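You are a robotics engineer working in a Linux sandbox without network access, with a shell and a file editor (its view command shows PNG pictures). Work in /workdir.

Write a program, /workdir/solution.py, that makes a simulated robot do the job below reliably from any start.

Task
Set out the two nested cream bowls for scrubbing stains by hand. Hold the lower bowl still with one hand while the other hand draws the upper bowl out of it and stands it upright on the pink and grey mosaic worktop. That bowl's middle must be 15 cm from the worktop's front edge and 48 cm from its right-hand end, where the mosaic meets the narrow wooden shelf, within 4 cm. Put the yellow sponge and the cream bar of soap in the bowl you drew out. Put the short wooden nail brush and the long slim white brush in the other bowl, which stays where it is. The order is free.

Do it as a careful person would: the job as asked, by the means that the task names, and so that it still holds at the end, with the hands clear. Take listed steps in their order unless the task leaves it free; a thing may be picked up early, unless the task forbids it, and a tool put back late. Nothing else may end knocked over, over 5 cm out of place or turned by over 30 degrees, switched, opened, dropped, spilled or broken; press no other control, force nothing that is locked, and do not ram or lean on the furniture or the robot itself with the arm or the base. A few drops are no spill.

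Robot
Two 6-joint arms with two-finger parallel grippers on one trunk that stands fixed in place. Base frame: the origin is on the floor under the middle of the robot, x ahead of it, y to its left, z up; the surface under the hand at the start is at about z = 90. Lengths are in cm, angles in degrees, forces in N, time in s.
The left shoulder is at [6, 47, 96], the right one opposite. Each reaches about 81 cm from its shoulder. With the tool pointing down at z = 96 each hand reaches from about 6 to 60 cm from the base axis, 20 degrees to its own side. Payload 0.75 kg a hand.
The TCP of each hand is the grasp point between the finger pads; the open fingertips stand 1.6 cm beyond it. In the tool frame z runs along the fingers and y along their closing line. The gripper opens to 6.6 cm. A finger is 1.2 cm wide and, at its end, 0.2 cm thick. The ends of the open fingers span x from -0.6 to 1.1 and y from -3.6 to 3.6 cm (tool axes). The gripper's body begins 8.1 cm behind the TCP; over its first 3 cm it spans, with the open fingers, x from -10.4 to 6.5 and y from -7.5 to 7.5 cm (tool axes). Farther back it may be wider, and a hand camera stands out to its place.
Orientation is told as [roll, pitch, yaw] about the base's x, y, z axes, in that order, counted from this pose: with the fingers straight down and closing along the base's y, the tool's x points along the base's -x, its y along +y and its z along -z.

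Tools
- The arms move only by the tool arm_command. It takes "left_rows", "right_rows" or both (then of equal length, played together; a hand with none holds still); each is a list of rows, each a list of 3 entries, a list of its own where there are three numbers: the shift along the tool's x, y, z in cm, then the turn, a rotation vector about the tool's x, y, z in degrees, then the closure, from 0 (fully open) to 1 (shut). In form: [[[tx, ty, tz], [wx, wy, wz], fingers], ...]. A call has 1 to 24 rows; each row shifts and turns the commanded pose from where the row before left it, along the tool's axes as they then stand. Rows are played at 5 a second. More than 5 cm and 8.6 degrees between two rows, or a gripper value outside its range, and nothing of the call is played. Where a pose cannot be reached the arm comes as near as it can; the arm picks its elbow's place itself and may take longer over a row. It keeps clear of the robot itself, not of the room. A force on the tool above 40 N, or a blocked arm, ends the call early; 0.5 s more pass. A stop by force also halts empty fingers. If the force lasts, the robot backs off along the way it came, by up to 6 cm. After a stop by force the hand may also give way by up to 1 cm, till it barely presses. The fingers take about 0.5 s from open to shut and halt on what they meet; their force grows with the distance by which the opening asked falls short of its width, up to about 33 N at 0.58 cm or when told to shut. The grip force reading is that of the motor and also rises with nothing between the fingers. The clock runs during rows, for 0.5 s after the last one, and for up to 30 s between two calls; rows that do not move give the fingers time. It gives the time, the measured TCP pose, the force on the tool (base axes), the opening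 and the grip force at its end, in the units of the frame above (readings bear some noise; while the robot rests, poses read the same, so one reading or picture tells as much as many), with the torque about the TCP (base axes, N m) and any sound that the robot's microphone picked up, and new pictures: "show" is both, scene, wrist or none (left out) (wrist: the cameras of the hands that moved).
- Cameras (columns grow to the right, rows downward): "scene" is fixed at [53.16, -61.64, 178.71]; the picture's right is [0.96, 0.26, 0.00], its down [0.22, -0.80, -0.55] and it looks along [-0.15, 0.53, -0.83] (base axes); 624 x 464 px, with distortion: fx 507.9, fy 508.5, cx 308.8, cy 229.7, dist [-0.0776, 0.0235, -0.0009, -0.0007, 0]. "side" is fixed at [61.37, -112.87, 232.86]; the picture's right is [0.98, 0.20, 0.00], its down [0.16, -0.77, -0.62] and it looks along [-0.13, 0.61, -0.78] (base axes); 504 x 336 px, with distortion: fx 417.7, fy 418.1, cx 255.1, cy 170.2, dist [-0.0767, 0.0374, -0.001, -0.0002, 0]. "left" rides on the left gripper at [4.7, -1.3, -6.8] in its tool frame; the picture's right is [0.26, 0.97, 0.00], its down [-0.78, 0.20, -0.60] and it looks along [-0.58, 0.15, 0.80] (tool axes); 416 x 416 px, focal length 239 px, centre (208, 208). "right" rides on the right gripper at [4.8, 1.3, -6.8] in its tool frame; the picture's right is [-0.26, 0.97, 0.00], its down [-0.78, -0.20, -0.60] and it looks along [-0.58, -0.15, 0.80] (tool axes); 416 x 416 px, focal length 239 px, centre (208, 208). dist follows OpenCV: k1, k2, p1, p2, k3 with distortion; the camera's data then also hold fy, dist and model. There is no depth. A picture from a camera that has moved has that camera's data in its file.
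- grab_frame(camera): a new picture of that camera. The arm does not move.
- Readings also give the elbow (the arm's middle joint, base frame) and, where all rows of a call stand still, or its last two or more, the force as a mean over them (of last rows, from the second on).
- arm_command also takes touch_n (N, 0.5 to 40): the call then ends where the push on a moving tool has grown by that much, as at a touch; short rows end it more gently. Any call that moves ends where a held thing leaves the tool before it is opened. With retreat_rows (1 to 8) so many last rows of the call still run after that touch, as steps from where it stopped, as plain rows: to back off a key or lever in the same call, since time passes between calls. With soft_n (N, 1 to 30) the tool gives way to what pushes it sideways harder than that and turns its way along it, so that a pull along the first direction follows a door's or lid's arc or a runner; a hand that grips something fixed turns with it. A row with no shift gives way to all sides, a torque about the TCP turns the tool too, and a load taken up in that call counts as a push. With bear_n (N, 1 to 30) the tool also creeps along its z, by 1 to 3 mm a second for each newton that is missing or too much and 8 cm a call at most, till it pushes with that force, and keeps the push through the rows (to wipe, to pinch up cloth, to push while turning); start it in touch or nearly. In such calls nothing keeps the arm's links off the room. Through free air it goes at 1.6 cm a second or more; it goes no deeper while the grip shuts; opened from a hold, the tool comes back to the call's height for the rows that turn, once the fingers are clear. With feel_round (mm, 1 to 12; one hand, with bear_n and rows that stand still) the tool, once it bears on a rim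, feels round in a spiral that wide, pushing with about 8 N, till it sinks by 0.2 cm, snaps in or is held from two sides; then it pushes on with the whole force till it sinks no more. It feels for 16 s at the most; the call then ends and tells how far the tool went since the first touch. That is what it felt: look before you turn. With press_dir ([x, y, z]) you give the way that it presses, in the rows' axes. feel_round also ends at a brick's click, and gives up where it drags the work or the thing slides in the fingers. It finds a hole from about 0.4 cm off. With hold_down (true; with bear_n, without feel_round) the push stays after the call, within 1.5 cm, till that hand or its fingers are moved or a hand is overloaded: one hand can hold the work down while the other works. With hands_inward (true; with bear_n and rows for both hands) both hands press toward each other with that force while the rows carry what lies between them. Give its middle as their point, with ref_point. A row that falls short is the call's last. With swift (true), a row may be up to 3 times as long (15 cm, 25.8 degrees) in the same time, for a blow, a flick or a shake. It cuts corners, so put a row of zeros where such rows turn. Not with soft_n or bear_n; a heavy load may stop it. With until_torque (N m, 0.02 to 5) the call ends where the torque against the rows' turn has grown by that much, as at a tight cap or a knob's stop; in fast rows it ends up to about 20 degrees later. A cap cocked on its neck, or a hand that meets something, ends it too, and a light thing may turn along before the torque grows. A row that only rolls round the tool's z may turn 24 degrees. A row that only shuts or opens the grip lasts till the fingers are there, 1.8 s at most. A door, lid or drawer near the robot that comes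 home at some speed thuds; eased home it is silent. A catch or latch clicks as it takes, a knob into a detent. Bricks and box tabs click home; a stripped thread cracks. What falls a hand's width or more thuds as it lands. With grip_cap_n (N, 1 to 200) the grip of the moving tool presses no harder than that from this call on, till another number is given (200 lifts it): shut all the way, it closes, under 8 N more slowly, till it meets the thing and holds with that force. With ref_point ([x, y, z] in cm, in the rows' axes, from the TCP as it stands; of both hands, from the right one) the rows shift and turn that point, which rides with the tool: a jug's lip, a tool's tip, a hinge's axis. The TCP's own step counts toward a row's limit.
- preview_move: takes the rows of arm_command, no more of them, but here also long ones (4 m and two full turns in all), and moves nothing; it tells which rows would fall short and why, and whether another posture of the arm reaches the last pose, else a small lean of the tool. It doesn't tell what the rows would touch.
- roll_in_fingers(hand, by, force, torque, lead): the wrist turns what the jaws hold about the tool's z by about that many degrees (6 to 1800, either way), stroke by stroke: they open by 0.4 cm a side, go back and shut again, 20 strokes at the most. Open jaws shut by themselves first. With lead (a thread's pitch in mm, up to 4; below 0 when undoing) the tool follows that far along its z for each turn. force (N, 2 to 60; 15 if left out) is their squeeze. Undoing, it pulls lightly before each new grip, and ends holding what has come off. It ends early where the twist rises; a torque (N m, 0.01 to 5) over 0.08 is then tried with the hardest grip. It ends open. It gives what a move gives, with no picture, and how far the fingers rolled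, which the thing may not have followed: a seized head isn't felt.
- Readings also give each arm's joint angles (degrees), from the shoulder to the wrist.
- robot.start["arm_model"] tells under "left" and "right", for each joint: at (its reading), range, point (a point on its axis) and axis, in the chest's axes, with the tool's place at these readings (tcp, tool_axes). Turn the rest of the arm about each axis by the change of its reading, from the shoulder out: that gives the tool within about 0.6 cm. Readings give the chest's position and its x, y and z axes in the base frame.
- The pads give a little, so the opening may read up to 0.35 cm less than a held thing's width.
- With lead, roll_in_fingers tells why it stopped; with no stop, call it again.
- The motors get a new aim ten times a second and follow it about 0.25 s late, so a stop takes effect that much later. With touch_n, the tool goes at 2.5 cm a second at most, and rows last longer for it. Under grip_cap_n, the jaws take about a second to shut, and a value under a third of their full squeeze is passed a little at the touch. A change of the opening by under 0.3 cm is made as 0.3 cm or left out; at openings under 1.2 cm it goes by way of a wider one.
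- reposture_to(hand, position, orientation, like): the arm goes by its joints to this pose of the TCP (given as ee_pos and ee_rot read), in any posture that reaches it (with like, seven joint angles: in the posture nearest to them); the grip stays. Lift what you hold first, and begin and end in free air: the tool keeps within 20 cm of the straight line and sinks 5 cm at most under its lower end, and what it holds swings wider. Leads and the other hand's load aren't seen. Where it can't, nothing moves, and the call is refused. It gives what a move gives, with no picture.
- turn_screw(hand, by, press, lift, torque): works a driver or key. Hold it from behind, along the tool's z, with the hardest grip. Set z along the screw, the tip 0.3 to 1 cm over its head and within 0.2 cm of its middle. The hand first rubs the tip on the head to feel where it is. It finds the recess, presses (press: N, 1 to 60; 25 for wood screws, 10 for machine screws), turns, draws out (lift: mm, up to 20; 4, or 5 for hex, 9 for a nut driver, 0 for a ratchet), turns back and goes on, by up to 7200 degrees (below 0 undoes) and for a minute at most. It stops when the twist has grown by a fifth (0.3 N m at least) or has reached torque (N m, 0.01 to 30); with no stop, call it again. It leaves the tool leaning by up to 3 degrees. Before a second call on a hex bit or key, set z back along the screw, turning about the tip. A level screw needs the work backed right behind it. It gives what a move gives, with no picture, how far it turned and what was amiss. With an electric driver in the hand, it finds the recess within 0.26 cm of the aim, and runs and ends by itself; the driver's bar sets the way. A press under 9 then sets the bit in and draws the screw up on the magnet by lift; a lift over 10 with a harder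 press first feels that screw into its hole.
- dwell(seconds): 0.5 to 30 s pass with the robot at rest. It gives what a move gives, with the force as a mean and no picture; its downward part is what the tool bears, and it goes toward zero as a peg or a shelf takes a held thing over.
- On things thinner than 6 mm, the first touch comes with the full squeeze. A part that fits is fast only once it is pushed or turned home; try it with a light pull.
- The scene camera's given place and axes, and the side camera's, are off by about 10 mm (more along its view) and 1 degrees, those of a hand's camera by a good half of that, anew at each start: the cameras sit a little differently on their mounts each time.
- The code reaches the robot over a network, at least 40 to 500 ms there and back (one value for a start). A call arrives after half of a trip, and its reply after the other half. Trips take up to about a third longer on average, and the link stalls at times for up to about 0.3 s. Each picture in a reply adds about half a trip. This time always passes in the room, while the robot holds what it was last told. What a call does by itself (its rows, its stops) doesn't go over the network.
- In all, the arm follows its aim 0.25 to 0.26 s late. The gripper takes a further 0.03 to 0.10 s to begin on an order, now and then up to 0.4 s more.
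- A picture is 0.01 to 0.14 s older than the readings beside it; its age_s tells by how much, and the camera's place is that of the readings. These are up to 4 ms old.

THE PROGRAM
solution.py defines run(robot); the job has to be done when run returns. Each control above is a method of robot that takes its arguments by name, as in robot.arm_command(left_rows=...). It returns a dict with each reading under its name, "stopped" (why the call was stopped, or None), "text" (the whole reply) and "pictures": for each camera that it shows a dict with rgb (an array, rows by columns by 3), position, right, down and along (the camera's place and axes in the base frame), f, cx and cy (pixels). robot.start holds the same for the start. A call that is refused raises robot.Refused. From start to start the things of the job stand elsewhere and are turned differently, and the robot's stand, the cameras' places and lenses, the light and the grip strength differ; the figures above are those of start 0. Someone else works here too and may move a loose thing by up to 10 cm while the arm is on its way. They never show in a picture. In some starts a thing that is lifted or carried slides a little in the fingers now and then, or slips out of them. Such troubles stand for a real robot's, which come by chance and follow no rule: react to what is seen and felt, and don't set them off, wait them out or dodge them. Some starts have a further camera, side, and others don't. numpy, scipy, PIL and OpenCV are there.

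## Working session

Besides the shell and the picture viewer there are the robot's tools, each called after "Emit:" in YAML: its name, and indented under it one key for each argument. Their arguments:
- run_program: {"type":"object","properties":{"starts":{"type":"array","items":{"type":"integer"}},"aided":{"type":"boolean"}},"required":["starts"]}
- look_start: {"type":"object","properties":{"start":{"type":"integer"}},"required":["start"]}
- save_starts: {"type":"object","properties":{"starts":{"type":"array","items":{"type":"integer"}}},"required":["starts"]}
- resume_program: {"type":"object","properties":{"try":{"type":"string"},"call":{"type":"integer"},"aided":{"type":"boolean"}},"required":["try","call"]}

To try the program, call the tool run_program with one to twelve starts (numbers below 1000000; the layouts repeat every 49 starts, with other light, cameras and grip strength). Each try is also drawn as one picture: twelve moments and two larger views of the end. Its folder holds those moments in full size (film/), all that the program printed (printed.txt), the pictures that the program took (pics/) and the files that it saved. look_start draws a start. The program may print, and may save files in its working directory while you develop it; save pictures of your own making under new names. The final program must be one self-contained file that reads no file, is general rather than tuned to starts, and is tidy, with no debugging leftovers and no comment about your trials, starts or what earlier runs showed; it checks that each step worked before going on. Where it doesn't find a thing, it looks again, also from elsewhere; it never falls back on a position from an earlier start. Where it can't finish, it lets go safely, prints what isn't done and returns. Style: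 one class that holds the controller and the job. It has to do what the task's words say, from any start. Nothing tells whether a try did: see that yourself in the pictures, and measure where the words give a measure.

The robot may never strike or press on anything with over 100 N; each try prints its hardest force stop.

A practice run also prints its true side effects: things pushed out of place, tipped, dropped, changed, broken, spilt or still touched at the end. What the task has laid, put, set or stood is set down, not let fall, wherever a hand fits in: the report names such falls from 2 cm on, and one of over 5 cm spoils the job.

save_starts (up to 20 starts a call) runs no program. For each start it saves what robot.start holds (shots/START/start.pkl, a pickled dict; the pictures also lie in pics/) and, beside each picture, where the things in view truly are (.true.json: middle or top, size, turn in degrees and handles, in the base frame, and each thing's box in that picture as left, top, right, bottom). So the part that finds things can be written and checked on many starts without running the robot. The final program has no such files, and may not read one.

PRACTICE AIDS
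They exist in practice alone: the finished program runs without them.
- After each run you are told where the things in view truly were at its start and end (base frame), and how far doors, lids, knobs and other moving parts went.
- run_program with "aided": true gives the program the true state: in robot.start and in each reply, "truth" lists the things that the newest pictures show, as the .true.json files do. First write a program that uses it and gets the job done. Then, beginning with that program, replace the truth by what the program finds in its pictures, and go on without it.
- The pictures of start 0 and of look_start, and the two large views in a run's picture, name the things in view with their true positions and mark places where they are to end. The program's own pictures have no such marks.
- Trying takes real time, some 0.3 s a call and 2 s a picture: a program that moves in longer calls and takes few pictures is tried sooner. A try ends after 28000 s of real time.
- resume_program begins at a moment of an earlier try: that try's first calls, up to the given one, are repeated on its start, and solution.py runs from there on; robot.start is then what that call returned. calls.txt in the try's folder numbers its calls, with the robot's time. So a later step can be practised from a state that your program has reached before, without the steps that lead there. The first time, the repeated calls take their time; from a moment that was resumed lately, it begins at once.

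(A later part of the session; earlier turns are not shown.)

```bash
cd /workdir && ls && cat mk.sh && wc -l src/*.py && cat src/d_control.py
```

```text
arr1.py
arr2.py
arr3.py
base_exp.py
bundle.py
carry.py
clean_026.py
cmdpose.py
crops.py
data
det1.py
dl.py
dv.sh
ed.py
edge1.py
edge2.py
ev1.py
ev2.py
ev3.py
feat1.py
fing.pkl
fing.py
fing2.py
fing3.py
fing4.py
fing5.py
fing6.py
fl1.py
fr4.py
fr5.py
fric.py
fric2.py
fric3.py
geo.py
gr1.py
grid.py
inhand.py
kin.pkl
kin1.py
kin2.py
lattice.py
lp.py
map.pkl
mk.sh
mkmap.py
mkrec.py
mkshots.py
mkwb.py
mnt1.py
mont.py
mv1.py
occ1.py
occ2.py
offl.py
p1.py
p2.py
p3.py
p4.py
p5.py
p6.py
p7.py
p8.py
p9.py
pert.py
pics
plan1.py
plan2.py
plan3.py
plan4.py
plan5.py
plan6.py
prof.py
reg1.py
reg2.py
reg3.py
reg4.py
replay.py
rp.py
rp2.py
runs
shape1.py
shots
show1.py
solution.py
sp1.py
sp2.py
sp3.py
spst.py
src
src_021
src_024
src_027
src_029
start0
stat1.py
summ.py
summ2.py
summ3.py
t1.py
t2.py
t3.py
til.py
til2.py
tipst.py
tr1.py
tr2.py
unused.py
v
wb1.py
wb2.py
wb3.py
wb4.py
wb5.py
wb6.py
wb7.py
wb8.py
cd /workdir/src; cat a_mosaic.py b_fingers.py c1_colour.py c2_room.py d_control.py d2_see.py e_plan.py f_draw.py $(ls g_job.py 2>/dev/null) "$@" > ../solution.py
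   326 src/a_mosaic.py
    68 src/b_fingers.py
   318 src/c1_colour.py
    72 src/c2_room.py
   145 src/d2_see.py
   351 src/d_control.py
   135 src/e_plan.py
   206 src/f_draw.py
   167 src/g_job.py
     9 src/x_after.py
    71 src/x_dev.py
    23 src/x_drop.py
    11 src/x_edge.py
    29 src/x_exp1.py
    42 src/x_exp2.py
    52 src/x_exp3.py
    26 src/x_exp4.py
    53 src/x_exp5.py
    34 src/x_exp6.py
    22 src/x_exp7.py
    15 src/x_exp8.py
     9 src/x_sync.py
  2184 total


# ---------------------------------------------------------------- the controller

HANDS = ('left', 'right')
DOWN = np.diag([-1.0, 1.0, -1.0])
FULL_WIDTH, ROW_SHIFT, ROW_TURN = 6.6, 4.9, 8.5
# How far friction makes the shoulder and the elbow trail their commands, in degrees, and how far the shoulder
# sags for each cm that the elbow stands out.
FRICTION, SAG = np.array([0.97, 0.2]), 0.05
# Directions in which a hand's camera sees past the fingers.
SIGHT_LINES = np.vstack([box_points(np.linspace(-0.75, 0.75, 6), [-0.75, -0.5, -0.25], [1]),
                         box_points([-0.75, 0, 0.75], [0], [1]), box_points([0], [0.25, 0.5, 0.75], [1])])

# Where the hands look from: the fingertips' place, the outward lean and the yaw from the arm's direction.
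LOOKOUTS = {'left': [((8, 58, 21), 0, 0), ((7, 60, 19), -15, 30), ((18, 62, 18), 5, -60), ((12, 46, 21), 0, 40)],
            'right': [((5, 4, 20), 0, 0), ((2, 8, 19), -15, -15), ((18, 4, 18), 0, 50), ((10, 22, 21), 0, -50)]}
HOLD_TILT = 42
ATTEMPTS = 7
GOAL = np.array([15.0, 48.0, 0.0])
# Which hand brings each thing to which bowl, in this order.
ERRANDS = {'soap': ('left', 'upper bowl'), 'sponge': ('left', 'upper bowl'),
           'nail brush': ('right', 'lower bowl'), 'white brush': ('right', 'lower bowl')}
# How each thing is taken: the heights of the grip's middle and of the fingertips, the openings to come down with,
# the places along the thing, the force, the thing's width under it, and the opening to let go with.
Grip = namedtuple('Grip', 'height tip_height openings offsets force width release')
GRIPS = {'sponge': Grip(1.6, 0.5, (6.6,), (0.6, -0.6, 1.8, -1.8, 3.0), 6, 4.8, 6.6),
         'soap': Grip(1.1, 0.35, (6.6, 5.8), (0, -1, 1), 12, 4.6, 5.4),
         'nail brush': Grip(2.4, 0.9, (6.6, 5.8, 4.8), (0, -1.2, 1.2), 10, 3.5, 5.0),
         'white brush': Grip(1.5, 0.3, (4.0, 3.0, 2.3), (-1.5, -2.7, 0, 1.5), 15, 1.2, 2.0)}
# How each thing may lie in a bowl: its slopes, its distances from the bowl's middle, what such distance costs beside
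# height, and how much both matter. The long brush has to lean on the rim, head down beside the short one.
LAYINGS = {'sponge': ((0, -12, 12), (0,), 0.2, 1), 'soap': ((0, -12, 12), (0,), 0.2, 1),
           'nail brush': ((0, -12, 12), (-0.8, 0.8), 0.2, 1),
           'white brush': ((17, 20, 23), (-2.6, -2, -1.3, 0, 1.3, 2, 2.6), 0.15, 8)}

# pose and above are the hand's poses at the thing and at the safe height; grip is the hand's pose in the thing's frame.
Grasp = namedtuple('Grasp', 'cost pose opening grip above')
Release = namedtuple('Release', 'cost pose opening spot above')


def attitude(lean, yaw):
    """Tool axes: pointing down and turned by yaw, then tilted so that the fingers point along the
    horizontal vector lean, by its length in degrees."""
    return turn(np.cross(lean, UP)) @ turn(UP * yaw) @ DOWN


def lean_and_yaw(axes, about):
    """The inverse of attitude, with the yaw within half a turn of about."""
    flat = axes[:, 2] * [1, 1, 0]
    lean = flat / max(np.linalg.norm(flat), 1e-9) * np.degrees(np.arctan2(np.linalg.norm(flat), -axes[2, 2]))
    upright = turn(np.cross(lean, UP)).T @ axes @ DOWN
    yaw = np.degrees(np.arctan2(upright[1, 0], upright[0, 0]))
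    return lean, (yaw - about + 180) % 360 - 180 + about


class Job:
    """Poses are in the worktop's frame: from the mosaic's front right corner, x to the back, y to the left."""

    def __init__(self, robot):
        self.robot = robot
        self.reply = robot.start
        self.origin, self.axes = np.zeros(3), np.eye(3)
        self.aim, self.sent, self.lead = {}, {}, {}
        self.closure = dict.fromkeys(HANDS, 0.0)
        self.offset = {hand: np.zeros(3) for hand in HANDS}
        self.skew = {hand: np.zeros(3) for hand in HANDS}
        self.mount, self.mount_fit = {}, dict.fromkeys(HANDS, -1.0)
        self.mount_views = {hand: [] for hand in HANDS}
        self.fixed = {}
        self.shoulder, self.links = {}, {}
        self.things, self.holder, self.nested = {}, {}, True
        self.lost, self.failures, self.widths = set(), [], {}
        self.load, self.grip = dict.fromkeys(HANDS), dict.fromkeys(HANDS)

    # ------------------------------------------------------------ where the hands are

    def read(self, hand):
        """The fingertips' pose as the motors tell it."""
        axes = Rotation.from_euler('xyz', self.reply[hand + '_ee_rot'], degrees=True).as_matrix() @ DOWN
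        place = np.array(self.reply[hand + '_ee_pos']) + axes @ TIP
        return (place - self.origin) @ self.axes, self.axes.T @ axes

    def width(self, hand):
        return self.reply[hand + '_gripper_width']

    def wrist(self, hand, place, axes):
        """From the shoulder to the wrist."""
        return place - axes @ (TIP + UP * self.links[hand][2]) - self.shoulder[hand]

    def skew_axes(self, hand, place, axes):
        """The directions in which the joints' play turns the hand: two level ones and the tool's own."""
        out = unit(self.wrist(hand, place, axes) * [1, 1, 0])
        return np.column_stack([out, np.cross(UP, out), axes[:, 2]])

    def pose(self, hand):
        """The fingertips' pose, corrected by what the hand's camera last showed."""
        place, axes = self.read(hand)
        return place + self.offset[hand], turn(self.skew_axes(hand, place, axes) @ self.skew[hand]) @ axes

    def as_read(self, hand, place, axes):
        """The reading at which the hand truly has this pose."""
        return place - self.offset[hand], turn(-self.skew_axes(hand, place, axes) @ self.skew[hand]) @ axes

    def arm(self, hand, place, axes):
        """For a pose as read: from the shoulder to the elbow, from there to the wrist, and the joints' axis."""
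        upper, fore, _ = self.links[hand]
        wrist = self.wrist(hand, place, axes)
        reach, side = np.linalg.norm(wrist), unit(np.cross(UP, wrist))
        rise = np.arccos(np.clip((upper ** 2 + reach ** 2 - fore ** 2) / (2 * upper * reach), -1, 1))
        elbow = upper * (np.cos(rise) * wrist + np.sin(rise) * np.cross(wrist, side)) / reach
        return elbow, wrist - elbow, side

    def strain(self, hand, place, axes):
        """How awkward a true pose is for the arm: 0 at ease, 1 near the limit of its reach or of its wrist."""
        elbow, forearm, side = self.arm(hand, *self.as_read(hand, place, axes))
        spare = self.links[hand][:2].sum() - np.linalg.norm(elbow + forearm)
        hinge = np.cross(forearm, axes[:, 2])
        bend = np.degrees(np.arctan2(np.linalg.norm(hinge), forearm @ axes[:, 2])) * np.sign(hinge @ side)
        roll = np.degrees(np.arctan2(hinge @ axes[:, 0], hinge @ axes[:, 1]))
        return max(0, (5 - spare) / 4, (38 - bend) / 18, (bend - 105) / 16, (abs(roll) - 120) / 35)

    def facing(self, hand, place):
        """The direction from the hand's shoulder to a place, in degrees."""
        x, y, _ = place - self.shoulder[hand]
        return np.degrees(np.arctan2(y, x))

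    # ------------------------------------------------------------ moving

    def take_aim(self, hand):
        """The robot has set its commanded pose to the measured one."""
        place, axes = self.aim[hand] = self.read(hand)
        self.sent[hand], self.lead[hand] = (place - axes @ TIP, axes), np.zeros(2)

    def recover_aim(self, hand):
        """The commanded pose is in doubt. Take it to be the one that has brought the hand to where it is."""
        lead = self.lead[hand]
        self.take_aim(hand)
        self.lead[hand] = lead
        self.row_to(hand, *self.aim[hand])

    def row_to(self, hand, place, axes):
        """The row that moves the aim here. The shoulder and the elbow are led on against their friction."""
        wrist = self.wrist(hand, place, axes)
        place = place - unit(wrist) * max(0, np.linalg.norm(wrist) + 0.8 - self.links[hand][:2].sum())
        arms = [self.arm(hand, *pose) for pose in (self.aim[hand], (place, axes))]
        slopes = np.array([[np.arcsin(-unit(link)[2]) for link in arm[:2]] for arm in arms])
        shoulder, forearm = np.degrees(slopes[1] - slopes[0])
        self.lead[hand] = np.clip(self.lead[hand] + 6 * np.array([shoulder, forearm - shoulder]), -FRICTION, FRICTION)
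        self.aim[hand] = place, axes
        elbow, _, side = arms[1]
        sag = SAG * elbow @ np.cross(side, UP)
        for pivot, lead in ((elbow, self.lead[hand][1]), (0, self.lead[hand][0] - sag)):
            swing, pivot = turn(side * lead), self.shoulder[hand] + pivot
            place, axes = pivot + swing @ (place - pivot), swing @ axes
        shift, swing = composed(inverse(self.sent[hand]), (place - axes @ TIP, axes))
        shift, swing = limited(shift, ROW_SHIFT), limited(turn_vector(swing), ROW_TURN)
        self.sent[hand] = composed(self.sent[hand], (shift, turn(swing)))
        return [shift.tolist(), swing.tolist(), self.closure[hand]]

    def rows_to(self, hand, goal, goal_axes, step):
        start, axes = self.aim[hand]
        lean, yaw = lean_and_yaw(axes, self.facing(hand, start))
        goal_lean, goal_yaw = lean_and_yaw(goal_axes, self.facing(hand, goal))
        swing = np.hypot(np.linalg.norm(goal_lean - lean), goal_yaw - yaw)
        count = int(max(np.linalg.norm(goal - start) / step, swing / min(6.0, 3 * step + 1))) + 1
        return [self.row_to(hand, start + share * (goal - start),
                            attitude(lean + share * (goal_lean - lean), yaw + share * (goal_yaw - yaw)))
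                for share in np.arange(1, count + 1) / count]

    def play(self, hand, path, step=3.0, width=None, rest=0, **options):
        """Take the aim through poses as the motors tell them. False if the robot stopped early."""
        if width is not None:
            self.closure[hand] = float(np.clip(1 - width / FULL_WIDTH, 0, 1))
        rows = [row for pose in path for row in self.rows_to(hand, *pose, step)]
        rows += [[[0, 0, 0], [0, 0, 0], self.closure[hand]]] * rest
        for first in range(0, len(rows), 24):
            self.reply = self.robot.arm_command(**{hand + '_rows': rows[first:first + 24]}, **options)
            stopped = bool(self.reply['stopped']) or 'out of reach' in self.reply['text']
            if stopped:
                if self.reply['stopped']:
                    self.take_aim(hand)
                else:
                    self.recover_aim(hand)
                break
        if self.grip[hand]:
            self.things[self.load[hand]] = composed(self.pose(hand), inverse(self.grip[hand]))
        if stopped and f'({hand} hand): the held thing left' in self.reply['text']:
            self.load[hand] = self.grip[hand] = None
        return not stopped

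    def move(self, hand, *poses, **options):
        """Go through these true poses."""
        return self.play(hand, [self.as_read(hand, *pose) for pose in poses], **options)

    def nudge(self, hand, place, axes, **options):
        """Go to a true pose nearby, allowing for the lag that the hand has now."""
        now, now_axes = self.pose(hand)
        aim, aim_axes = self.aim[hand]
        return self.play(hand, [(aim + place - now, axes @ now_axes.T @ aim_axes)], **options)

    def shift(self, hand, by, **options):
        place, axes = self.pose(hand)
        return self.nudge(hand, place + by, axes, **options)

    def lag(self, hand):
        return self.read(hand)[0] - self.aim[hand][0]

    def settle(self, hand, place, axes, tolerance=0.15, step=1.5):
        """Go to a true pose and work off the lag of the soft joints. If something is in the way, ease off: False."""
        for attempt in range(9):
            if np.linalg.norm(place - self.pose(hand)[0]) < tolerance + 0.04 * max(0, attempt - 1):
                return True
            if not self.nudge(hand, place, axes, step=step, rest=1):
                return False
            if np.linalg.norm(self.lag(hand)) > 1.9:
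                self.play(hand, [self.read(hand)])
                return False
        return np.linalg.norm(place - self.pose(hand)[0]) < 0.6

    def set_fingers(self, hand, width, rest=2, **options):
        self.play(hand, [], width=width, rest=rest + 1, **options)

    def holding(self, hand):
        name = self.load[hand]
        return name is not None and self.width(hand) > (0.15 if name in BOWLS else 0.3 * SIZES[name][1])

    def let_go(self, hand, width):
        self.load[hand] = self.grip[hand] = None
        self.set_fingers(hand, width, rest=3)

    def lower(self, hand, end):
        """Go toward a true place in small steps, till what the hand holds comes to rest and the hand falls behind."""
        way, length, least = unit(end - self.pose(hand)[0]), 0.8, np.inf
        while self.holding(hand) and (end - self.pose(hand)[0]) @ way > 0.15:
            place, axes = self.aim[hand]
            if not self.play(hand, [(place + length * way, axes)]):
                return
            behind, length = -self.lag(hand) @ way, 0.4
            least = min(least, behind)
            if behind > least + 0.75:
                self.play(hand, [(place, axes)])
                return

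    def withdraw(self, hand, back=0.0):
        """Draw the fingers back along their length, and rise to the safe height."""
        place, axes = self.pose(hand)
        place = place - back * axes[:, 2]
        rise = self.safe_height() - placed(gripper_points(FULL_WIDTH), (place, axes))[:, 2].min()
        if back or rise > 0.8:
            self.move(hand, (place, axes), (place + max(rise, 0) * UP, axes), step=1.5)

    def park(self, hand, lookout=None):
        """Go to a lookout, or as near to it as is comfortable."""
        place, lean, yaw = lookout or LOOKOUTS[hand][0]
        facing = self.facing(hand, np.array(place))
        for back in range(0, 16):
            pose = place - back * heading(facing), attitude(heading(facing) * (lean + 2 * back), facing + yaw)
            if self.strain(hand, *pose) < 0.7:
                break
        self.withdraw(hand)
        self.move(hand, pose, width=FULL_WIDTH)
        if np.linalg.norm(self.lag(hand)) > 1.5:
            self.recover_aim(hand)

    # ------------------------------------------------------------ looking

    def given_view(self, picture):
        axes = np.column_stack([picture['right'], picture['down'], picture['along']])
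        return make_view(picture, (np.array(picture['position']) - self.origin) @ self.axes, self.axes.T @ axes)

    def picture(self, camera):
        return self.robot.grab_frame(camera=camera)['pictures'][camera]

    def learn_mount(self, hand, picture):
        """Find where the hand's camera truly sits, from the outline of the open fingers."""
        (place, axes), view = self.read(hand), self.given_view(picture)
        self.mount_views[hand].append({**view, 'p': (view['p'] - place) @ axes, 'R': axes.T @ view['R']})
        mount, fit = fit_mount(self.mount_views[hand][-3:], self.width(hand))
        if fit > self.mount_fit[hand]:
            self.mount[hand], self.mount_fit[hand] = mount, fit

    def look(self, hand, afresh=False):
        """A list with the view of the hand's camera at its true pose, which also corrects the hand's pose.
        The list is empty if the mosaic isn't recognised. afresh doesn't rely on the earlier corrections."""
        picture = self.picture(hand)
        if afresh and self.mount_fit[hand] < 0.97 and len(self.mount_views[hand]) < 8 and not self.closure[hand]:
            self.learn_mount(hand, picture)
        mount, (place, axes) = self.mount[hand], self.read(hand)
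        guess, guess_axes = self.pose(hand)
        view = make_view(picture, guess + guess_axes @ mount['p'], guess_axes @ mount['R'])
        view['hidden'] = finger_mask(mount, self.width(hand))
        view = register(view, view['hidden'] | silhouette(view, self.covers(), 3), 9 if afresh else 4.5)
        if view is None:
            return []
        true_axes = view['R'] @ mount['R'].T
        true_place = view['p'] - true_axes @ mount['p']
        if np.linalg.norm(true_place - guess) > np.interp(view['agreeing'], [30, 200], [1.2 + 2 * afresh, 4.5]):
            return []
        self.offset[hand] = true_place - place
        self.skew[hand] = np.linalg.solve(self.skew_axes(hand, place, axes), turn_vector(true_axes @ axes.T))
        return [add_colours(view)]

    def locate(self, hand):
        """Look from a new posture. If that fails, learn the hand's pose at places nearby with a freer view."""
        views = self.look(hand)
        if views:
            return views
        place, axes = self.pose(hand)
        raised = place + 4 * UP, axes
        others = [(raised[0] + 9 * heading(azimuth), axes) for azimuth in range(0, 360, 45)]
        others.sort(key=lambda pose: self.effort(hand, *pose) - 8 * self.outlook(hand, *pose))
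        for pose in others[:3]:
            self.move(hand, raised, pose, step=2)
            views = self.look(hand) or self.look(hand, afresh=True)
            if views:
                break
        self.move(hand, raised, (place, axes), step=2)
        return self.look(hand) or views

    def place_camera(self, name, picture):
        """Find a fixed camera's pose over the worktop. The first one also gives the worktop's frame."""
        if not self.fixed:
            self.origin, self.axes = np.zeros(3), np.eye(3)
            self.origin, self.axes = find_worktop(self.given_view(picture), WORKTOP_HEIGHT)
        given = self.given_view(picture)
        view = register(given, np.zeros(given['rgb'].shape[:2], bool), 3)
        if view is None or view['agreeing'] < 200:
            return False
        if not self.fixed:
            yaw = turn_vector(self.axes @ given['R'] @ view['R'].T)[2]
            self.axes = turn(UP * yaw * (abs(yaw) > 3))
            self.origin[:2] = (picture['position'] - self.axes @ view['p'])[:2]
        self.fixed[name] = view['p'], view['R']
        return True

    def set_up(self):
        """Find the worktop in the fixed cameras' pictures, and the arms in its frame."""
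        start = self.robot.start
        for name in ('scene', 'side'):
            if name in start['pictures'] and not self.place_camera(name, start['pictures'][name]):
                self.place_camera(name, self.picture(name))
        if not self.fixed:
            raise RuntimeError('the mosaic worktop was not found')
        chest, chest_axes = np.array(start['chest position']), np.array(start['chest axes'])
        for hand in HANDS:
            model = start['arm_model'][hand]
            joints = np.array([model['point'][1], model['point'][3], model['point'][5], model['tcp']])
            self.shoulder[hand] = (chest + joints[0] @ chest_axes - self.origin) @ self.axes
            self.links[hand] = np.linalg.norm(np.diff(joints, axis=0), axis=1)
            self.take_aim(hand)
```

```bash
cd /workdir && cat src/e_plan.py
```

```text
    # ------------------------------------------------------------ planning

    def room(self, points, without=()):
        """The least distance of the points from the things."""
        return min([distance(name, pose, points).min() for name, pose in self.things.items() if name not in without],
                   default=9.0)

    def safe_height(self):
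        """At this height hands and loads pass over everything."""
        tops = [placed(SKINS[name], self.things[name])[:, 2].max() for name in self.holder]
        return max([RIM_HEIGHT + NEST * self.nested, *tops]) + 2

    def outlook(self, hand, place, axes):
        """The share of the hand camera's free view that the mosaic fills."""
        view = {'p': place + axes @ self.mount[hand]['p'], 'R': axes @ self.mount[hand]['R']}
        ground = on_plane(view, SIGHT_LINES)
        free = on_mosaic(ground)
        for name in BOWLS:
            middle = self.things[name][0] + 5 * UP
            free &= np.linalg.norm(on_plane(view, SIGHT_LINES, middle[2]) - middle, axis=1) > RIM_RADIUS
        return free.mean()

    def effort(self, hand, place, axes):
        """What a pose costs for the strain on the arm."""
        strain = self.strain(hand, place, axes)
        return strain ** 2 + 20 * max(0, strain - 0.75) ** 2

    def doubt(self, place, axes):
        """What a pose costs for being like those that have failed."""
        return 3 * sum(np.exp(-np.sum((place - failed) ** 2) / 16 - 4 * np.sum((axes - failed_axes) ** 2))
                       for failed, failed_axes in self.failures)

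    def crowding(self, pose, width, without):
        """What it costs that a gripper comes near things or the worktop."""
        points = placed(gripper_points(width), pose)
        room = min(self.room(points, without), points[:, 2].min() + 0.7)
        return 4 * max(0, 0.9 - room) ** 2 + 30 * max(0, 0.25 - room)

    def way_out(self, hand, pose, width, name, held_at):
        """The cheapest straight way between a hand's pose and the safe height, with or without the thing that
        lies at held_at: its cost and its upper end."""
        place, axes = pose
        load = placed(SKINS[name], held_at)
        rise = self.safe_height() - min(load[:, 2].min(), placed(gripper_points(width), pose)[:, 2].min())
        ways = []
        for share in (0, 0.3, 0.6, 1):
            shift = rise * (UP + share * (axes[:, 2] / axes[2, 2] - UP))
            swept = load + np.arange(1.5 / rise, 1, 0.08)[:, None, None] * shift
            cost = self.effort(hand, place + shift, axes) / 2 + 12 * max(0, 0.7 - self.room(swept, [name])) ** 2
            cost += sum(self.crowding((place + part * shift, axes), width, [name]) for part in (0.2, 0.45)) / 2
            ways.append((cost, (place + shift, axes)))
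        return min(ways, key=lambda way: way[0])

    def grasps(self, hand, name):
        """Good ways to take a thing by its long sides, with both fingertips below its top."""
        size, (height, tip_height, openings, offsets, *_) = SIZES[name], GRIPS[name]
        found = []
        for flip, along, across, offset in product((0, 180), range(-60, 61, 10), (0, -8, 8, -16, 16, -24, 24), offsets):
            middle = np.array([offset, np.interp(offset, *HANDLE.T[:2]) * (name == 'white brush'), height])
            lean = np.array([along, across, 0.0])
            axes = attitude(lean, flip)
            lowest = tip_height + 0.5 * abs(axes[2, 0]) + size[1] / 2 * abs(axes[2, 1])
            bite = (height - lowest) / -axes[2, 2]
            pose = composed(self.things[name], (middle + bite * axes[:, 2], axes))
            cost = (along / 60) ** 2 + (across / 16) ** 2 + ((offset - offsets[0]) / 3) ** 2 + self.effort(hand, *pose)
            if cost < 8 and tip_height + size[1] * abs(axes[2, 1]) < size[2] - 0.3:
                square = attitude(lean * [1, 0, 0], flip)
                found.append(Grasp(cost + 8 * max(0, 0.5 - self.outlook(hand, pose[0] + 4 * UP, pose[1])),
                                   pose, openings[0], (middle + bite * square[:, 2], square), None))
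        for grasp in sorted(found, key=lambda grasp: grasp.cost)[:150]:
            extra, opening = min((self.crowding(grasp.pose, opening, [name]) + (openings[0] - opening) / 3, opening)
                                 for opening in openings)
            if grasp.cost + extra < 10:
                way_cost, above = self.way_out(hand, grasp.pose, opening, name, self.things[name])
                cost = grasp.cost + extra + way_cost + self.doubt(*grasp.pose)
                yield grasp._replace(cost=cost, opening=opening, above=above)

    def resting_height(self, name, points):
        """How far a thing's points have to rise to rest on the others or on the worktop."""
        floor = np.max([top(other, pose, points) for other, pose in self.things.items() if other != name], 0)
        return (floor - points[..., 2]).max(-1)

    def spots_in(self, bowl, name):
        """Poses in which a thing rests in a bowl, each with a cost that grows with its height and with its
        distance from the middle."""
        pitches, sides, centring, weight = LAYINGS[name]
        spots = []
        for yaw, pitch, side in product(range(0, 360, 15), pitches, sides):
            axes = turn(UP * yaw) @ turn([0, pitch, 0])
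            middle = axes[:, 2] * SIZES[name][2] / 2
            shifts = box_points(np.arange(-3, 3.1, 0.25), [side], [0]) @ turn(UP * yaw).T
            places = shifts + (self.things[bowl][0] - middle) * [1, 1, 0]
            heights = self.resting_height(name, places[:, None] + SKINS[name] @ axes.T)
            costs = heights + middle[2] + centring * np.linalg.norm(shifts, axis=1)
            spots.append((costs.min(), (places[costs.argmin()] + UP * heights[costs.argmin()], axes)))
        least = min(cost for cost, _ in spots)
        return [(weight * ((cost - least) ** 2 + cost - least), pose) for cost, pose in spots if cost < least + 1.6]

    def spots_aside(self, name):
        """Free places on the worktop near where a thing was."""
        start, axes = self.things[name]
        spots = []
        for shift, yaw in product(box_points(*[np.arange(-15, 16, 3.0)] * 2, [0]), (0, -40, 40)):
            pose = start * [1, 1, 0] + shift, turn(UP * yaw) @ axes
            points = placed(SKINS[name], pose)
            if (on_mosaic(points, -1).all() and self.room(points, [name]) > 2
                    and np.linalg.norm(points[:, :2] - GOAL[:2], axis=1).min() > RIM_RADIUS + 3):
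                spots.append((np.linalg.norm(shift) / 10, pose))
        return spots

    def release(self, hand, name, grip, spots):
        """The best of the spots for a thing in which the hand has the pose grip."""
        width = GRIPS[name].release
        found = []
        for cost, spot in spots:
            pose = composed(spot, grip)
            found.append(Release(cost + self.effort(hand, *pose), pose, width, spot, None))
        found = sorted(found, key=lambda option: option.cost)[:40]
        found = sorted((option._replace(cost=option.cost + self.crowding(option.pose, width, [name])
                                        + 4 * max(0, 0.4 - self.outlook(hand, option.pose[0] + 8 * UP, option.pose[1])))
                        for option in found), key=lambda option: option.cost)[:6]
        ways = [self.way_out(hand, option.pose, width, name, option.spot) for option in found]
        found = [option._replace(cost=option.cost + cost, above=above) for option, (cost, above) in zip(found, ways)]
        return min(found, key=lambda option: option.cost)

    def choose_grasp(self, hand, name, spots):
        """The grasp with which a thing is best taken and laid on one of the spots."""
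        grasps, tried = [], set()
        for grasp in sorted(self.grasps(hand, name), key=lambda grasp: grasp.cost):
            key = tuple(np.r_[grasp.grip[0][0], grasp.grip[1].ravel()].round(1))
            if key not in tried and len(tried) < 16:
                tried.add(key)
                grasps.append(grasp._replace(cost=grasp.cost + self.release(hand, name, grasp.grip, spots).cost))
        return min(grasps, key=lambda grasp: grasp.cost, default=None)
```

```bash
cd /workdir && cat src/g_job.py && cat src/f_draw.py
```

```text
    # ------------------------------------------------------------ the loose things

    def reach_for(self, hand, name, grasp):
        """Bring the open fingers round a thing, watching it on the way. False if it moves or they don't get there."""
        planned = inverse(self.things[name])
        at, above = composed(planned, grasp.pose), composed(planned, grasp.above)
        way, depth = above[0] - at[0], SIZES[name][2] - GRIPS[name].tip_height

        def over(gap):
            """The pose on the way down at which the fingertips are this far above the thing's top."""
            return composed(self.things[name], (at[0] + way * (depth + gap) / way[2], at[1]))

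        place, axes = grasp.above
        aside = place + 3 * unit(axes[:, 0] * [1, 1, 0]) * (self.strain(hand, place + 3 * axes[:, 0], axes) < 0.8)
        self.move(hand, (aside, axes))
        views = self.locate(hand)
        if not (views and self.watch(name, views, either_way=True)):
            return False
        self.move(hand, composed(self.things[name], above), over(1.6), width=grasp.opening, step=1.5)
        return (self.settle(hand, *over(1.1), 0.3) and self.watch(name, self.look(hand), either_way=False)
                and self.settle(hand, *over(0.4), 0.15) and self.settle(hand, *over(-depth), 0.2, step=0.7))

    def shut_on(self, hand, name):
        """Shut the fingers as firmly as suits a thing. False if it isn't between them."""
        self.set_fingers(hand, 0, rest=5, grip_cap_n=GRIPS[name].force)
        self.load[hand] = name
        return self.holding(hand)

    def feels_right(self, hand, name):
        """Whether the thing in the fingers is as wide as usual, or as the last time. Else it has just been tipped
        over, and has to be taken anew as it lies now."""
        expected = np.array([GRIPS[name].width, self.widths.get(name, np.inf)])
        self.widths[name] = self.width(hand)
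        return abs(expected - self.width(hand)).min() < 1.3

    def take(self, hand, name, grasp):
        """Pick a thing up. False if it has moved or got away."""
        planned = inverse(self.things[name])
        reached = self.reach_for(hand, name, grasp)
        if reached and self.shut_on(hand, name) and self.feels_right(hand, name):
            at, above = (composed(self.things[name], composed(planned, pose)) for pose in (grasp.pose, grasp.above))
            self.grip[hand] = grasp.grip
            self.move(hand, between(at, above, 2), above, step=1.2)
        else:
            self.failures.append(grasp.pose)
        taken = self.grip[hand] is not None and self.holding(hand)
        if reached and not taken:
            self.let_go(hand, grasp.opening)
        return taken

    def lay(self, hand, name, spots, bowl):
        """Set the thing in the hand down on the best of the spots, unless it gets away."""
        release = self.release(hand, name, self.grip[hand], spots())
        self.move(hand, release.above, step=2)
        if bowl and self.holding(hand):
            searches = (self.recognise(bowl, views, self.things[bowl][0]) for views in self.sightings())
            if not (self.watch_bowl(bowl, self.locate(hand)) or any(searches)):
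                raise RuntimeError(f'the {bowl} was not found')
        if bowl and self.holding(hand):
            release = self.release(hand, name, self.grip[hand], spots())
            self.move(hand, release.above, step=2)
        if self.holding(hand):
            self.move(hand, between(release.pose, release.above, 3.6), step=1.2)
            self.settle(hand, *between(release.pose, release.above, 2.8), 0.2, step=0.7)
        for _ in range(3):
            self.lower(hand, between(release.pose, release.above, -0.2)[0])
            self.let_go(hand, release.opening)
            self.move(hand, release.above, step=1.2)
            # A thing that has jammed between the open fingers comes along; shutting them tells.
            if not self.shut_on(hand, name):
                break
        self.let_go(hand, FULL_WIDTH)

    def can_make_room(self, name):
        """Whether the upper bowl stands close by a thing and has a better place to go to."""
        place = self.things['upper bowl'][0]
        return (not self.nested and distance(name, self.things[name], place) < RIM_RADIUS + 2.5
                and np.linalg.norm(self.choose_goal() - place) > 1)

    def bring(self, name, bowl=None):
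        """One attempt to put a thing into a bowl, or else out of the way."""
        def spots():
            return self.spots_in(bowl, name) if bowl else self.spots_aside(name)

        hand = ERRANDS[name][0]
        if name == 'white brush':
            self.inspect(hand, name)
        grasp = self.choose_grasp(hand, name, spots())
        if (grasp is None or grasp.cost > 12) and self.can_make_room(name):
            self.move_upper_bowl()
            return
        if grasp is None:
            raise RuntimeError(f'there is no way to take the {name}')
        taken = self.take(hand, name, grasp)
        if taken:
            self.lay(hand, name, spots, bowl)
        if taken and bowl:
            self.check_arrival(hand, name, bowl)
        else:
            self.review()

    # ------------------------------------------------------------ the job

    def undone(self):
        """The things that are not yet where they belong."""
        stands = ('upper bowl' in self.things and not self.nested
                  and np.linalg.norm(self.things['upper bowl'][0] - GOAL) < 3.2)
        return ([] if stands else ['upper bowl']) + [name for name in ERRANDS if name not in self.holder]

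    def attempt(self, name):
        """One step toward having a thing in its place: to look for it, to bring it, or to clear that place."""
        if name in self.lost:
            self.lost.remove(name)
            self.review()
        elif name in ERRANDS:
            self.bring(name, ERRANDS[name][1])
        elif np.linalg.norm(self.choose_goal() - GOAL) > 2.8:
            loose = [name for name in SIZES if name in self.things and name not in self.holder]
            self.bring(min(loose, key=lambda name: distance(name, self.things[name], GOAL)))
        else:
            self.move_upper_bowl()

    def free_hands(self):
        """Set down what the hands hold, and take them clear."""
        for hand in HANDS:
            if self.grip[hand]:
                height = placed(SKINS[self.load[hand]], self.things[self.load[hand]])[:, 2].min()
                self.lower(hand, self.pose(hand)[0] - height * UP)
            if self.load[hand]:
                self.let_go(hand, min(self.width(hand) + 1.5, FULL_WIDTH))
                self.withdraw(hand, 3)
            self.park(hand)

    def work(self):
        """Go on while something is undone and has attempts left. Nothing goes into the bowls while they are nested."""
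        self.set_up()
        self.survey()
        attempts = dict.fromkeys(['upper bowl', *ERRANDS], 0)
        while True:
            names = [name for name in (['upper bowl'] if self.nested else self.undone()) if attempts[name] < ATTEMPTS]
            if not names:
                return
            attempts[names[0]] += 1
            try:
                self.attempt(names[0])
            except (RuntimeError, ValueError, self.robot.Refused) as trouble:
                print(f'Looking again: {trouble}')
                attempts[names[0]] += 1
                self.free_hands()
                self.review(bowls_handled=names[0] == 'upper bowl')

    def run(self):
        """Do the job. However that ends, leave the hands empty and clear, and tell what is not done."""
        try:
            self.work()
        except Exception as trouble:
            print(f'Giving up: {trouble}')
        if self.aim:
            self.free_hands()
        for name in self.undone():
            where = f'in the {ERRANDS[name][1]}' if name in ERRANDS else 'in its place'
            print(f'Not done: the {name} is not {where}')


def run(robot):
    Job(robot).run()

    # ------------------------------------------------------------ the bowls

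    def rim_grasps(self, goal):
        """Ways for the left hand to take the upper bowl by its wall and stand it at the goal."""
        bowl = self.things['upper bowl'][0]
        facing = self.facing('left', bowl)
        for side, tilt, sweep, flip in product(range(-60, 61, 10), (14, 18, 22), range(-36, 37, 12), (-90, 90)):
            out = heading(facing + 180 + side)
            axes = attitude(-out * tilt, facing + 180 + side + flip) @ turn([0, sweep, 0])
            tip = 7.2 * out + 5.9 * UP + axes[:, 2] * (0.95 - 0.5 * abs(axes[2, 0])) / -axes[2, 2]
            cost = (sweep / 25) ** 2 + ((tilt - 14) / 6) ** 2 + self.effort('left', bowl + tip, axes)
            if cost < 8:
                cost += self.effort('left', bowl + tip + 6 * UP, axes) + self.effort('left', goal + tip + 9 * UP, axes)
                cost += 8 * max(0, 0.45 - self.outlook('left', bowl + tip, axes)) + self.doubt(bowl + tip, axes)
                cost += self.crowding((bowl + tip, axes), 2.6, BOWLS if self.nested else ['upper bowl'])
                yield Grasp(cost, (bowl + tip, axes), 2.6, (tip, axes), (bowl + tip - 5 * axes[:, 2], axes))

    def holds(self):
        """Ways for the right hand to hold the lower bowl's rim: their cost, outward direction and tool axes."""
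        bowl = self.things['lower bowl'][0]
        for azimuth, flip in product(range(-170, -49, 10), (-90, 90)):
            out = heading(azimuth)
            axes = attitude(-out * HOLD_TILT, azimuth + flip)
            place = bowl + RIM_RADIUS * out + RIM_HEIGHT * UP
            cost = self.effort('right', place, axes) + self.effort('right', place - 5 * axes[:, 2], axes)
            cost += 8 * max(0, 0.45 - self.outlook('right', place, axes)) + self.doubt(place, axes)
            yield cost, out, axes

    def choose_draw(self, goal):
        """The left hand's grasp and the right hand's hold, as far apart as is comfortable."""
        options = []
        for grasp in sorted(self.rim_grasps(goal), key=lambda grasp: grasp.cost)[:25]:
            left = cKDTree(placed(gripper_points(grasp.opening), grasp.pose))
            for cost, out, axes in sorted(self.holds(), key=lambda hold: hold[0])[:8]:
                place = self.things['lower bowl'][0] + RIM_RADIUS * out + RIM_HEIGHT * UP
                gap = left.query(placed(gripper_points(2.0), (place, axes))[::3])[0].min()
                cost += grasp.cost + 2 * (1 + out @ unit(grasp.grip[0] * [1, 1, 0])) + max(0, 7 - gap) ** 2 / 2
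                options.append((cost, grasp, out, axes))
        if not options:
            raise RuntimeError('the bowls are out of reach')
        return min(options, key=lambda option: option[0])[1:]

    def at_rim(self, hold, radius, height):
        """The right hand's pose with its inner fingertip this far from the lower bowl's middle, at this height."""
        out, axes = hold
        across = axes[:, 1] * np.sign(axes[:, 1] @ out)
        return self.things['lower bowl'][0] + radius * out + height * UP + across * self.width('right') / 2, axes

    def inner_tip(self, hold):
        """The radius and the height of the right hand's inner fingertip."""
        place, axes = self.pose('right')
        tip = place - self.at_rim((hold[0], axes), 0, 0)[0]
        return tip @ hold[0], tip[2]

    def on_rim(self, hold):
        return 6.62 < self.inner_tip(hold)[1] < 7.05

    def press_on_rim(self, hold):
        """Rest the right hand's inner fingertip on the lower bowl's rim, which is felt by its height."""
        radius = 7.28
        for _ in range(5):
            if self.inner_tip(hold)[1] < 7.1:
                self.shift('right', 0.7 * UP, rest=1)
            self.settle('right', *self.at_rim(hold, radius, 7.3), 0.07)
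            for height in (7.0, 6.8, 6.6, 6.5):
                self.nudge('right', *self.at_rim(hold, radius, height), rest=1)
                if height < 6.7 and self.inner_tip(hold)[1] > height + 0.17:
                    break
            reached, height = self.inner_tip(hold)
            if self.on_rim(hold) and reached < radius + 0.17:
                return True
            if not self.on_rim(hold):
                radius = reached + (0.17 if height > RIM_HEIGHT else -0.22)
        return self.on_rim(hold)

    def hold_lower_bowl(self, hold):
        """Slide the upper bowl aside in its play, which uncovers the lower bowl's rim, and press on that."""
        self.load['right'] = 'lower bowl'
        self.set_fingers('right', 1.4)
        self.move('right', self.at_rim(hold, 11, 13))
        views = self.locate('right')
        if not (views and self.watch_bowl('lower bowl', views)
                and self.settle('right', *self.at_rim(hold, 8.7, 8.2), 0.3)
                and self.watch_bowl('lower bowl', self.look('right'))):
            return False
        self.settle('right', *self.at_rim(hold, 7.7, 7.55))
        self.settle('right', *self.at_rim(hold, 6.7, 7.5), 0.1, step=0.4)
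        self.things['upper bowl'] = self.things['lower bowl'][0] + NEST * UP - 0.4 * hold[0], np.eye(3)
        self.settle('right', *self.at_rim(hold, 7.35, 7.45))
        return self.watch_bowl('lower bowl', self.look('right'), 0.1) and self.press_on_rim(hold)

    def grip_upper_bowl(self, grasp):
        """Take the upper bowl's wall deep between the left hand's fingers; less deep if they catch both rims."""
        def back(by):
            tip, axes = grasp.grip
            return self.things['upper bowl'][0] + tip - by * axes[:, 2], axes

        self.move('left', back(7), width=grasp.opening)
        lower = self.things['lower bowl']
        views = self.locate('left')
        if not (views and self.settle('left', *back(3.2), 0.3)
                and self.watch_bowl('upper bowl', self.look('left') or views)):
            return False
        if self.load['right']:
            self.things['lower bowl'] = lower
        for short in (0, 0.4):
            if not (self.settle('left', *back(1.0), 0.2) and self.settle('left', *back(short), 0.1)):
                return False
            self.set_fingers('left', 0, rest=4, grip_cap_n=200)
            if self.width('left') < 0.7:
                return self.width('left') > 0.15
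            self.set_fingers('left', grasp.opening)
        return False

    def tip_upper_bowl(self, hold, angle, rise):
        """Tilt the upper bowl about the far side of the lower one's rim, so that the near side lifts off it."""
        pivot = self.things['lower bowl'][0] - 7.3 * hold[0] + RIM_HEIGHT * UP
        (place, axes), swing = self.pose('left'), turn(np.cross(hold[0], UP) * angle)
        self.nudge('left', pivot + swing @ (place - pivot) + rise * UP, swing @ axes, step=0.4, rest=1)

    def pinch_lower_bowl(self, hold, pressed_at):
        """Ease the upper bowl up till the right hand's inner finger fits in, and take the lower rim between the
        fingers. If that fails, the upper bowl is let down again."""
        if not self.on_rim(hold):
            if not (self.watch_bowl('lower bowl', self.look('right'), 0.1) and self.press_on_rim(hold)):
                return False
            pressed_at = self.inner_tip(hold)[0]
        start = self.pose('left')
        self.tip_upper_bowl(hold, 12, 1.3)
        # Where the bowl has given way, the finger on its rim has gone along.
        place, axes = self.things['lower bowl']
        self.things['lower bowl'] = place + min(self.inner_tip(hold)[0] - pressed_at, 0) * hold[0], axes
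        for depth in (6.5, 6.2):
            if self.width('left') < 0.15:
                return False
            self.settle('right', *self.at_rim(hold, self.inner_tip(hold)[0], 7.3), 0.2)
            self.settle('right', *self.at_rim(hold, depth, 7.25), 0.2)
            self.settle('right', *self.at_rim(hold, depth, 6.55), 0.17)
            if self.inner_tip(hold)[1] < 6.72:
                self.set_fingers('right', 0, rest=4, grip_cap_n=6)
                if 0.3 < self.width('right') < 1.2:
                    return True
                self.set_fingers('right', 1.4)
                break
        self.withdraw('right', 3)
        self.move('left', start, step=0.4)
        return False

    def choose_goal(self):
        """The place for the upper bowl: near the goal, with room for the fingers at the things around it."""
        others = [placed(SKINS[name], pose) for name, pose in self.things.items()
                  if 'upper bowl' not in (name, self.holder.get(name))]
        places = GOAL + box_points(*[np.arange(-12, 12.1, 0.4)] * 2, [0])
        places = places[on_mosaic(places, -5)]
        room = cKDTree(np.vstack(others)[:, :2]).query(places[:, :2])[0] - RIM_RADIUS
        off = np.linalg.norm(places - GOAL, axis=1)
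        cost = off ** 2 / 4 + 3 * np.maximum(off - 1.8, 0) + np.maximum(5.5 - room, 0) ** 2 / 2 + 1000 * (room < 0.2)
        return places[cost.argmin()]

    def carry_bowl(self, grasp):
        """Lift the upper bowl clear and stand it at the goal. The hand tilts against the bowl's droop."""
        tip, axes = grasp.grip
        against = np.cross(UP, unit(tip * [1, 1, 0]))

        def over(place, height, droop=5.0):
            return place * [1, 1, 0] + tip + height * UP, turn(against * droop) @ axes

        start = self.things['upper bowl'][0]
        height = RIM_HEIGHT + 2.2 if self.nested else 4.5
        self.load['left'], self.grip['left'] = 'upper bowl', over(np.zeros(3), 0)
        if not (self.move('left', over(start, height), step=0.4) and self.holding('left')):
            self.lower('left', start + tip)
            return
        self.nested = False
        views = self.fixed_views()
        for name in ('sponge', 'soap'):
            if name in self.things and name not in self.holder:
                self.recognise(name, views, self.things[name][0])
        goal = self.choose_goal()
        self.move('left', over(goal, height), over(goal, 4), step=1.5)
        if self.holding('left'):
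            self.look('left')
            self.settle('left', *over(goal, 1.5, 3), 0.3, step=0.8)
            self.lower('left', goal + tip)

    def move_upper_bowl(self):
        """One attempt to bring the upper bowl to the goal, with the lower one held while they are nested."""
        goal = self.choose_goal()
        if self.nested:
            grasp, *hold = self.choose_draw(goal)
            held, pressed_at = self.hold_lower_bowl(hold), self.inner_tip(hold)[0]
            taken = held and self.grip_upper_bowl(grasp)
            held = held and (not taken or self.pinch_lower_bowl(hold, pressed_at))
        else:
            grasp = min(self.rim_grasps(goal), key=lambda option: option.cost)
            held, taken = True, self.grip_upper_bowl(grasp)
        if held and taken:
            self.carry_bowl(grasp)
        else:
            self.failures.append(grasp.pose if held else self.at_rim(hold, RIM_RADIUS, RIM_HEIGHT))
        for hand, width in (('left', grasp.opening), ('right', 1.6)):
            if self.width(hand) < FULL_WIDTH - 1:
                self.let_go(hand, width)
                self.withdraw(hand, 4)
        self.review(bowls_handled=True)
```

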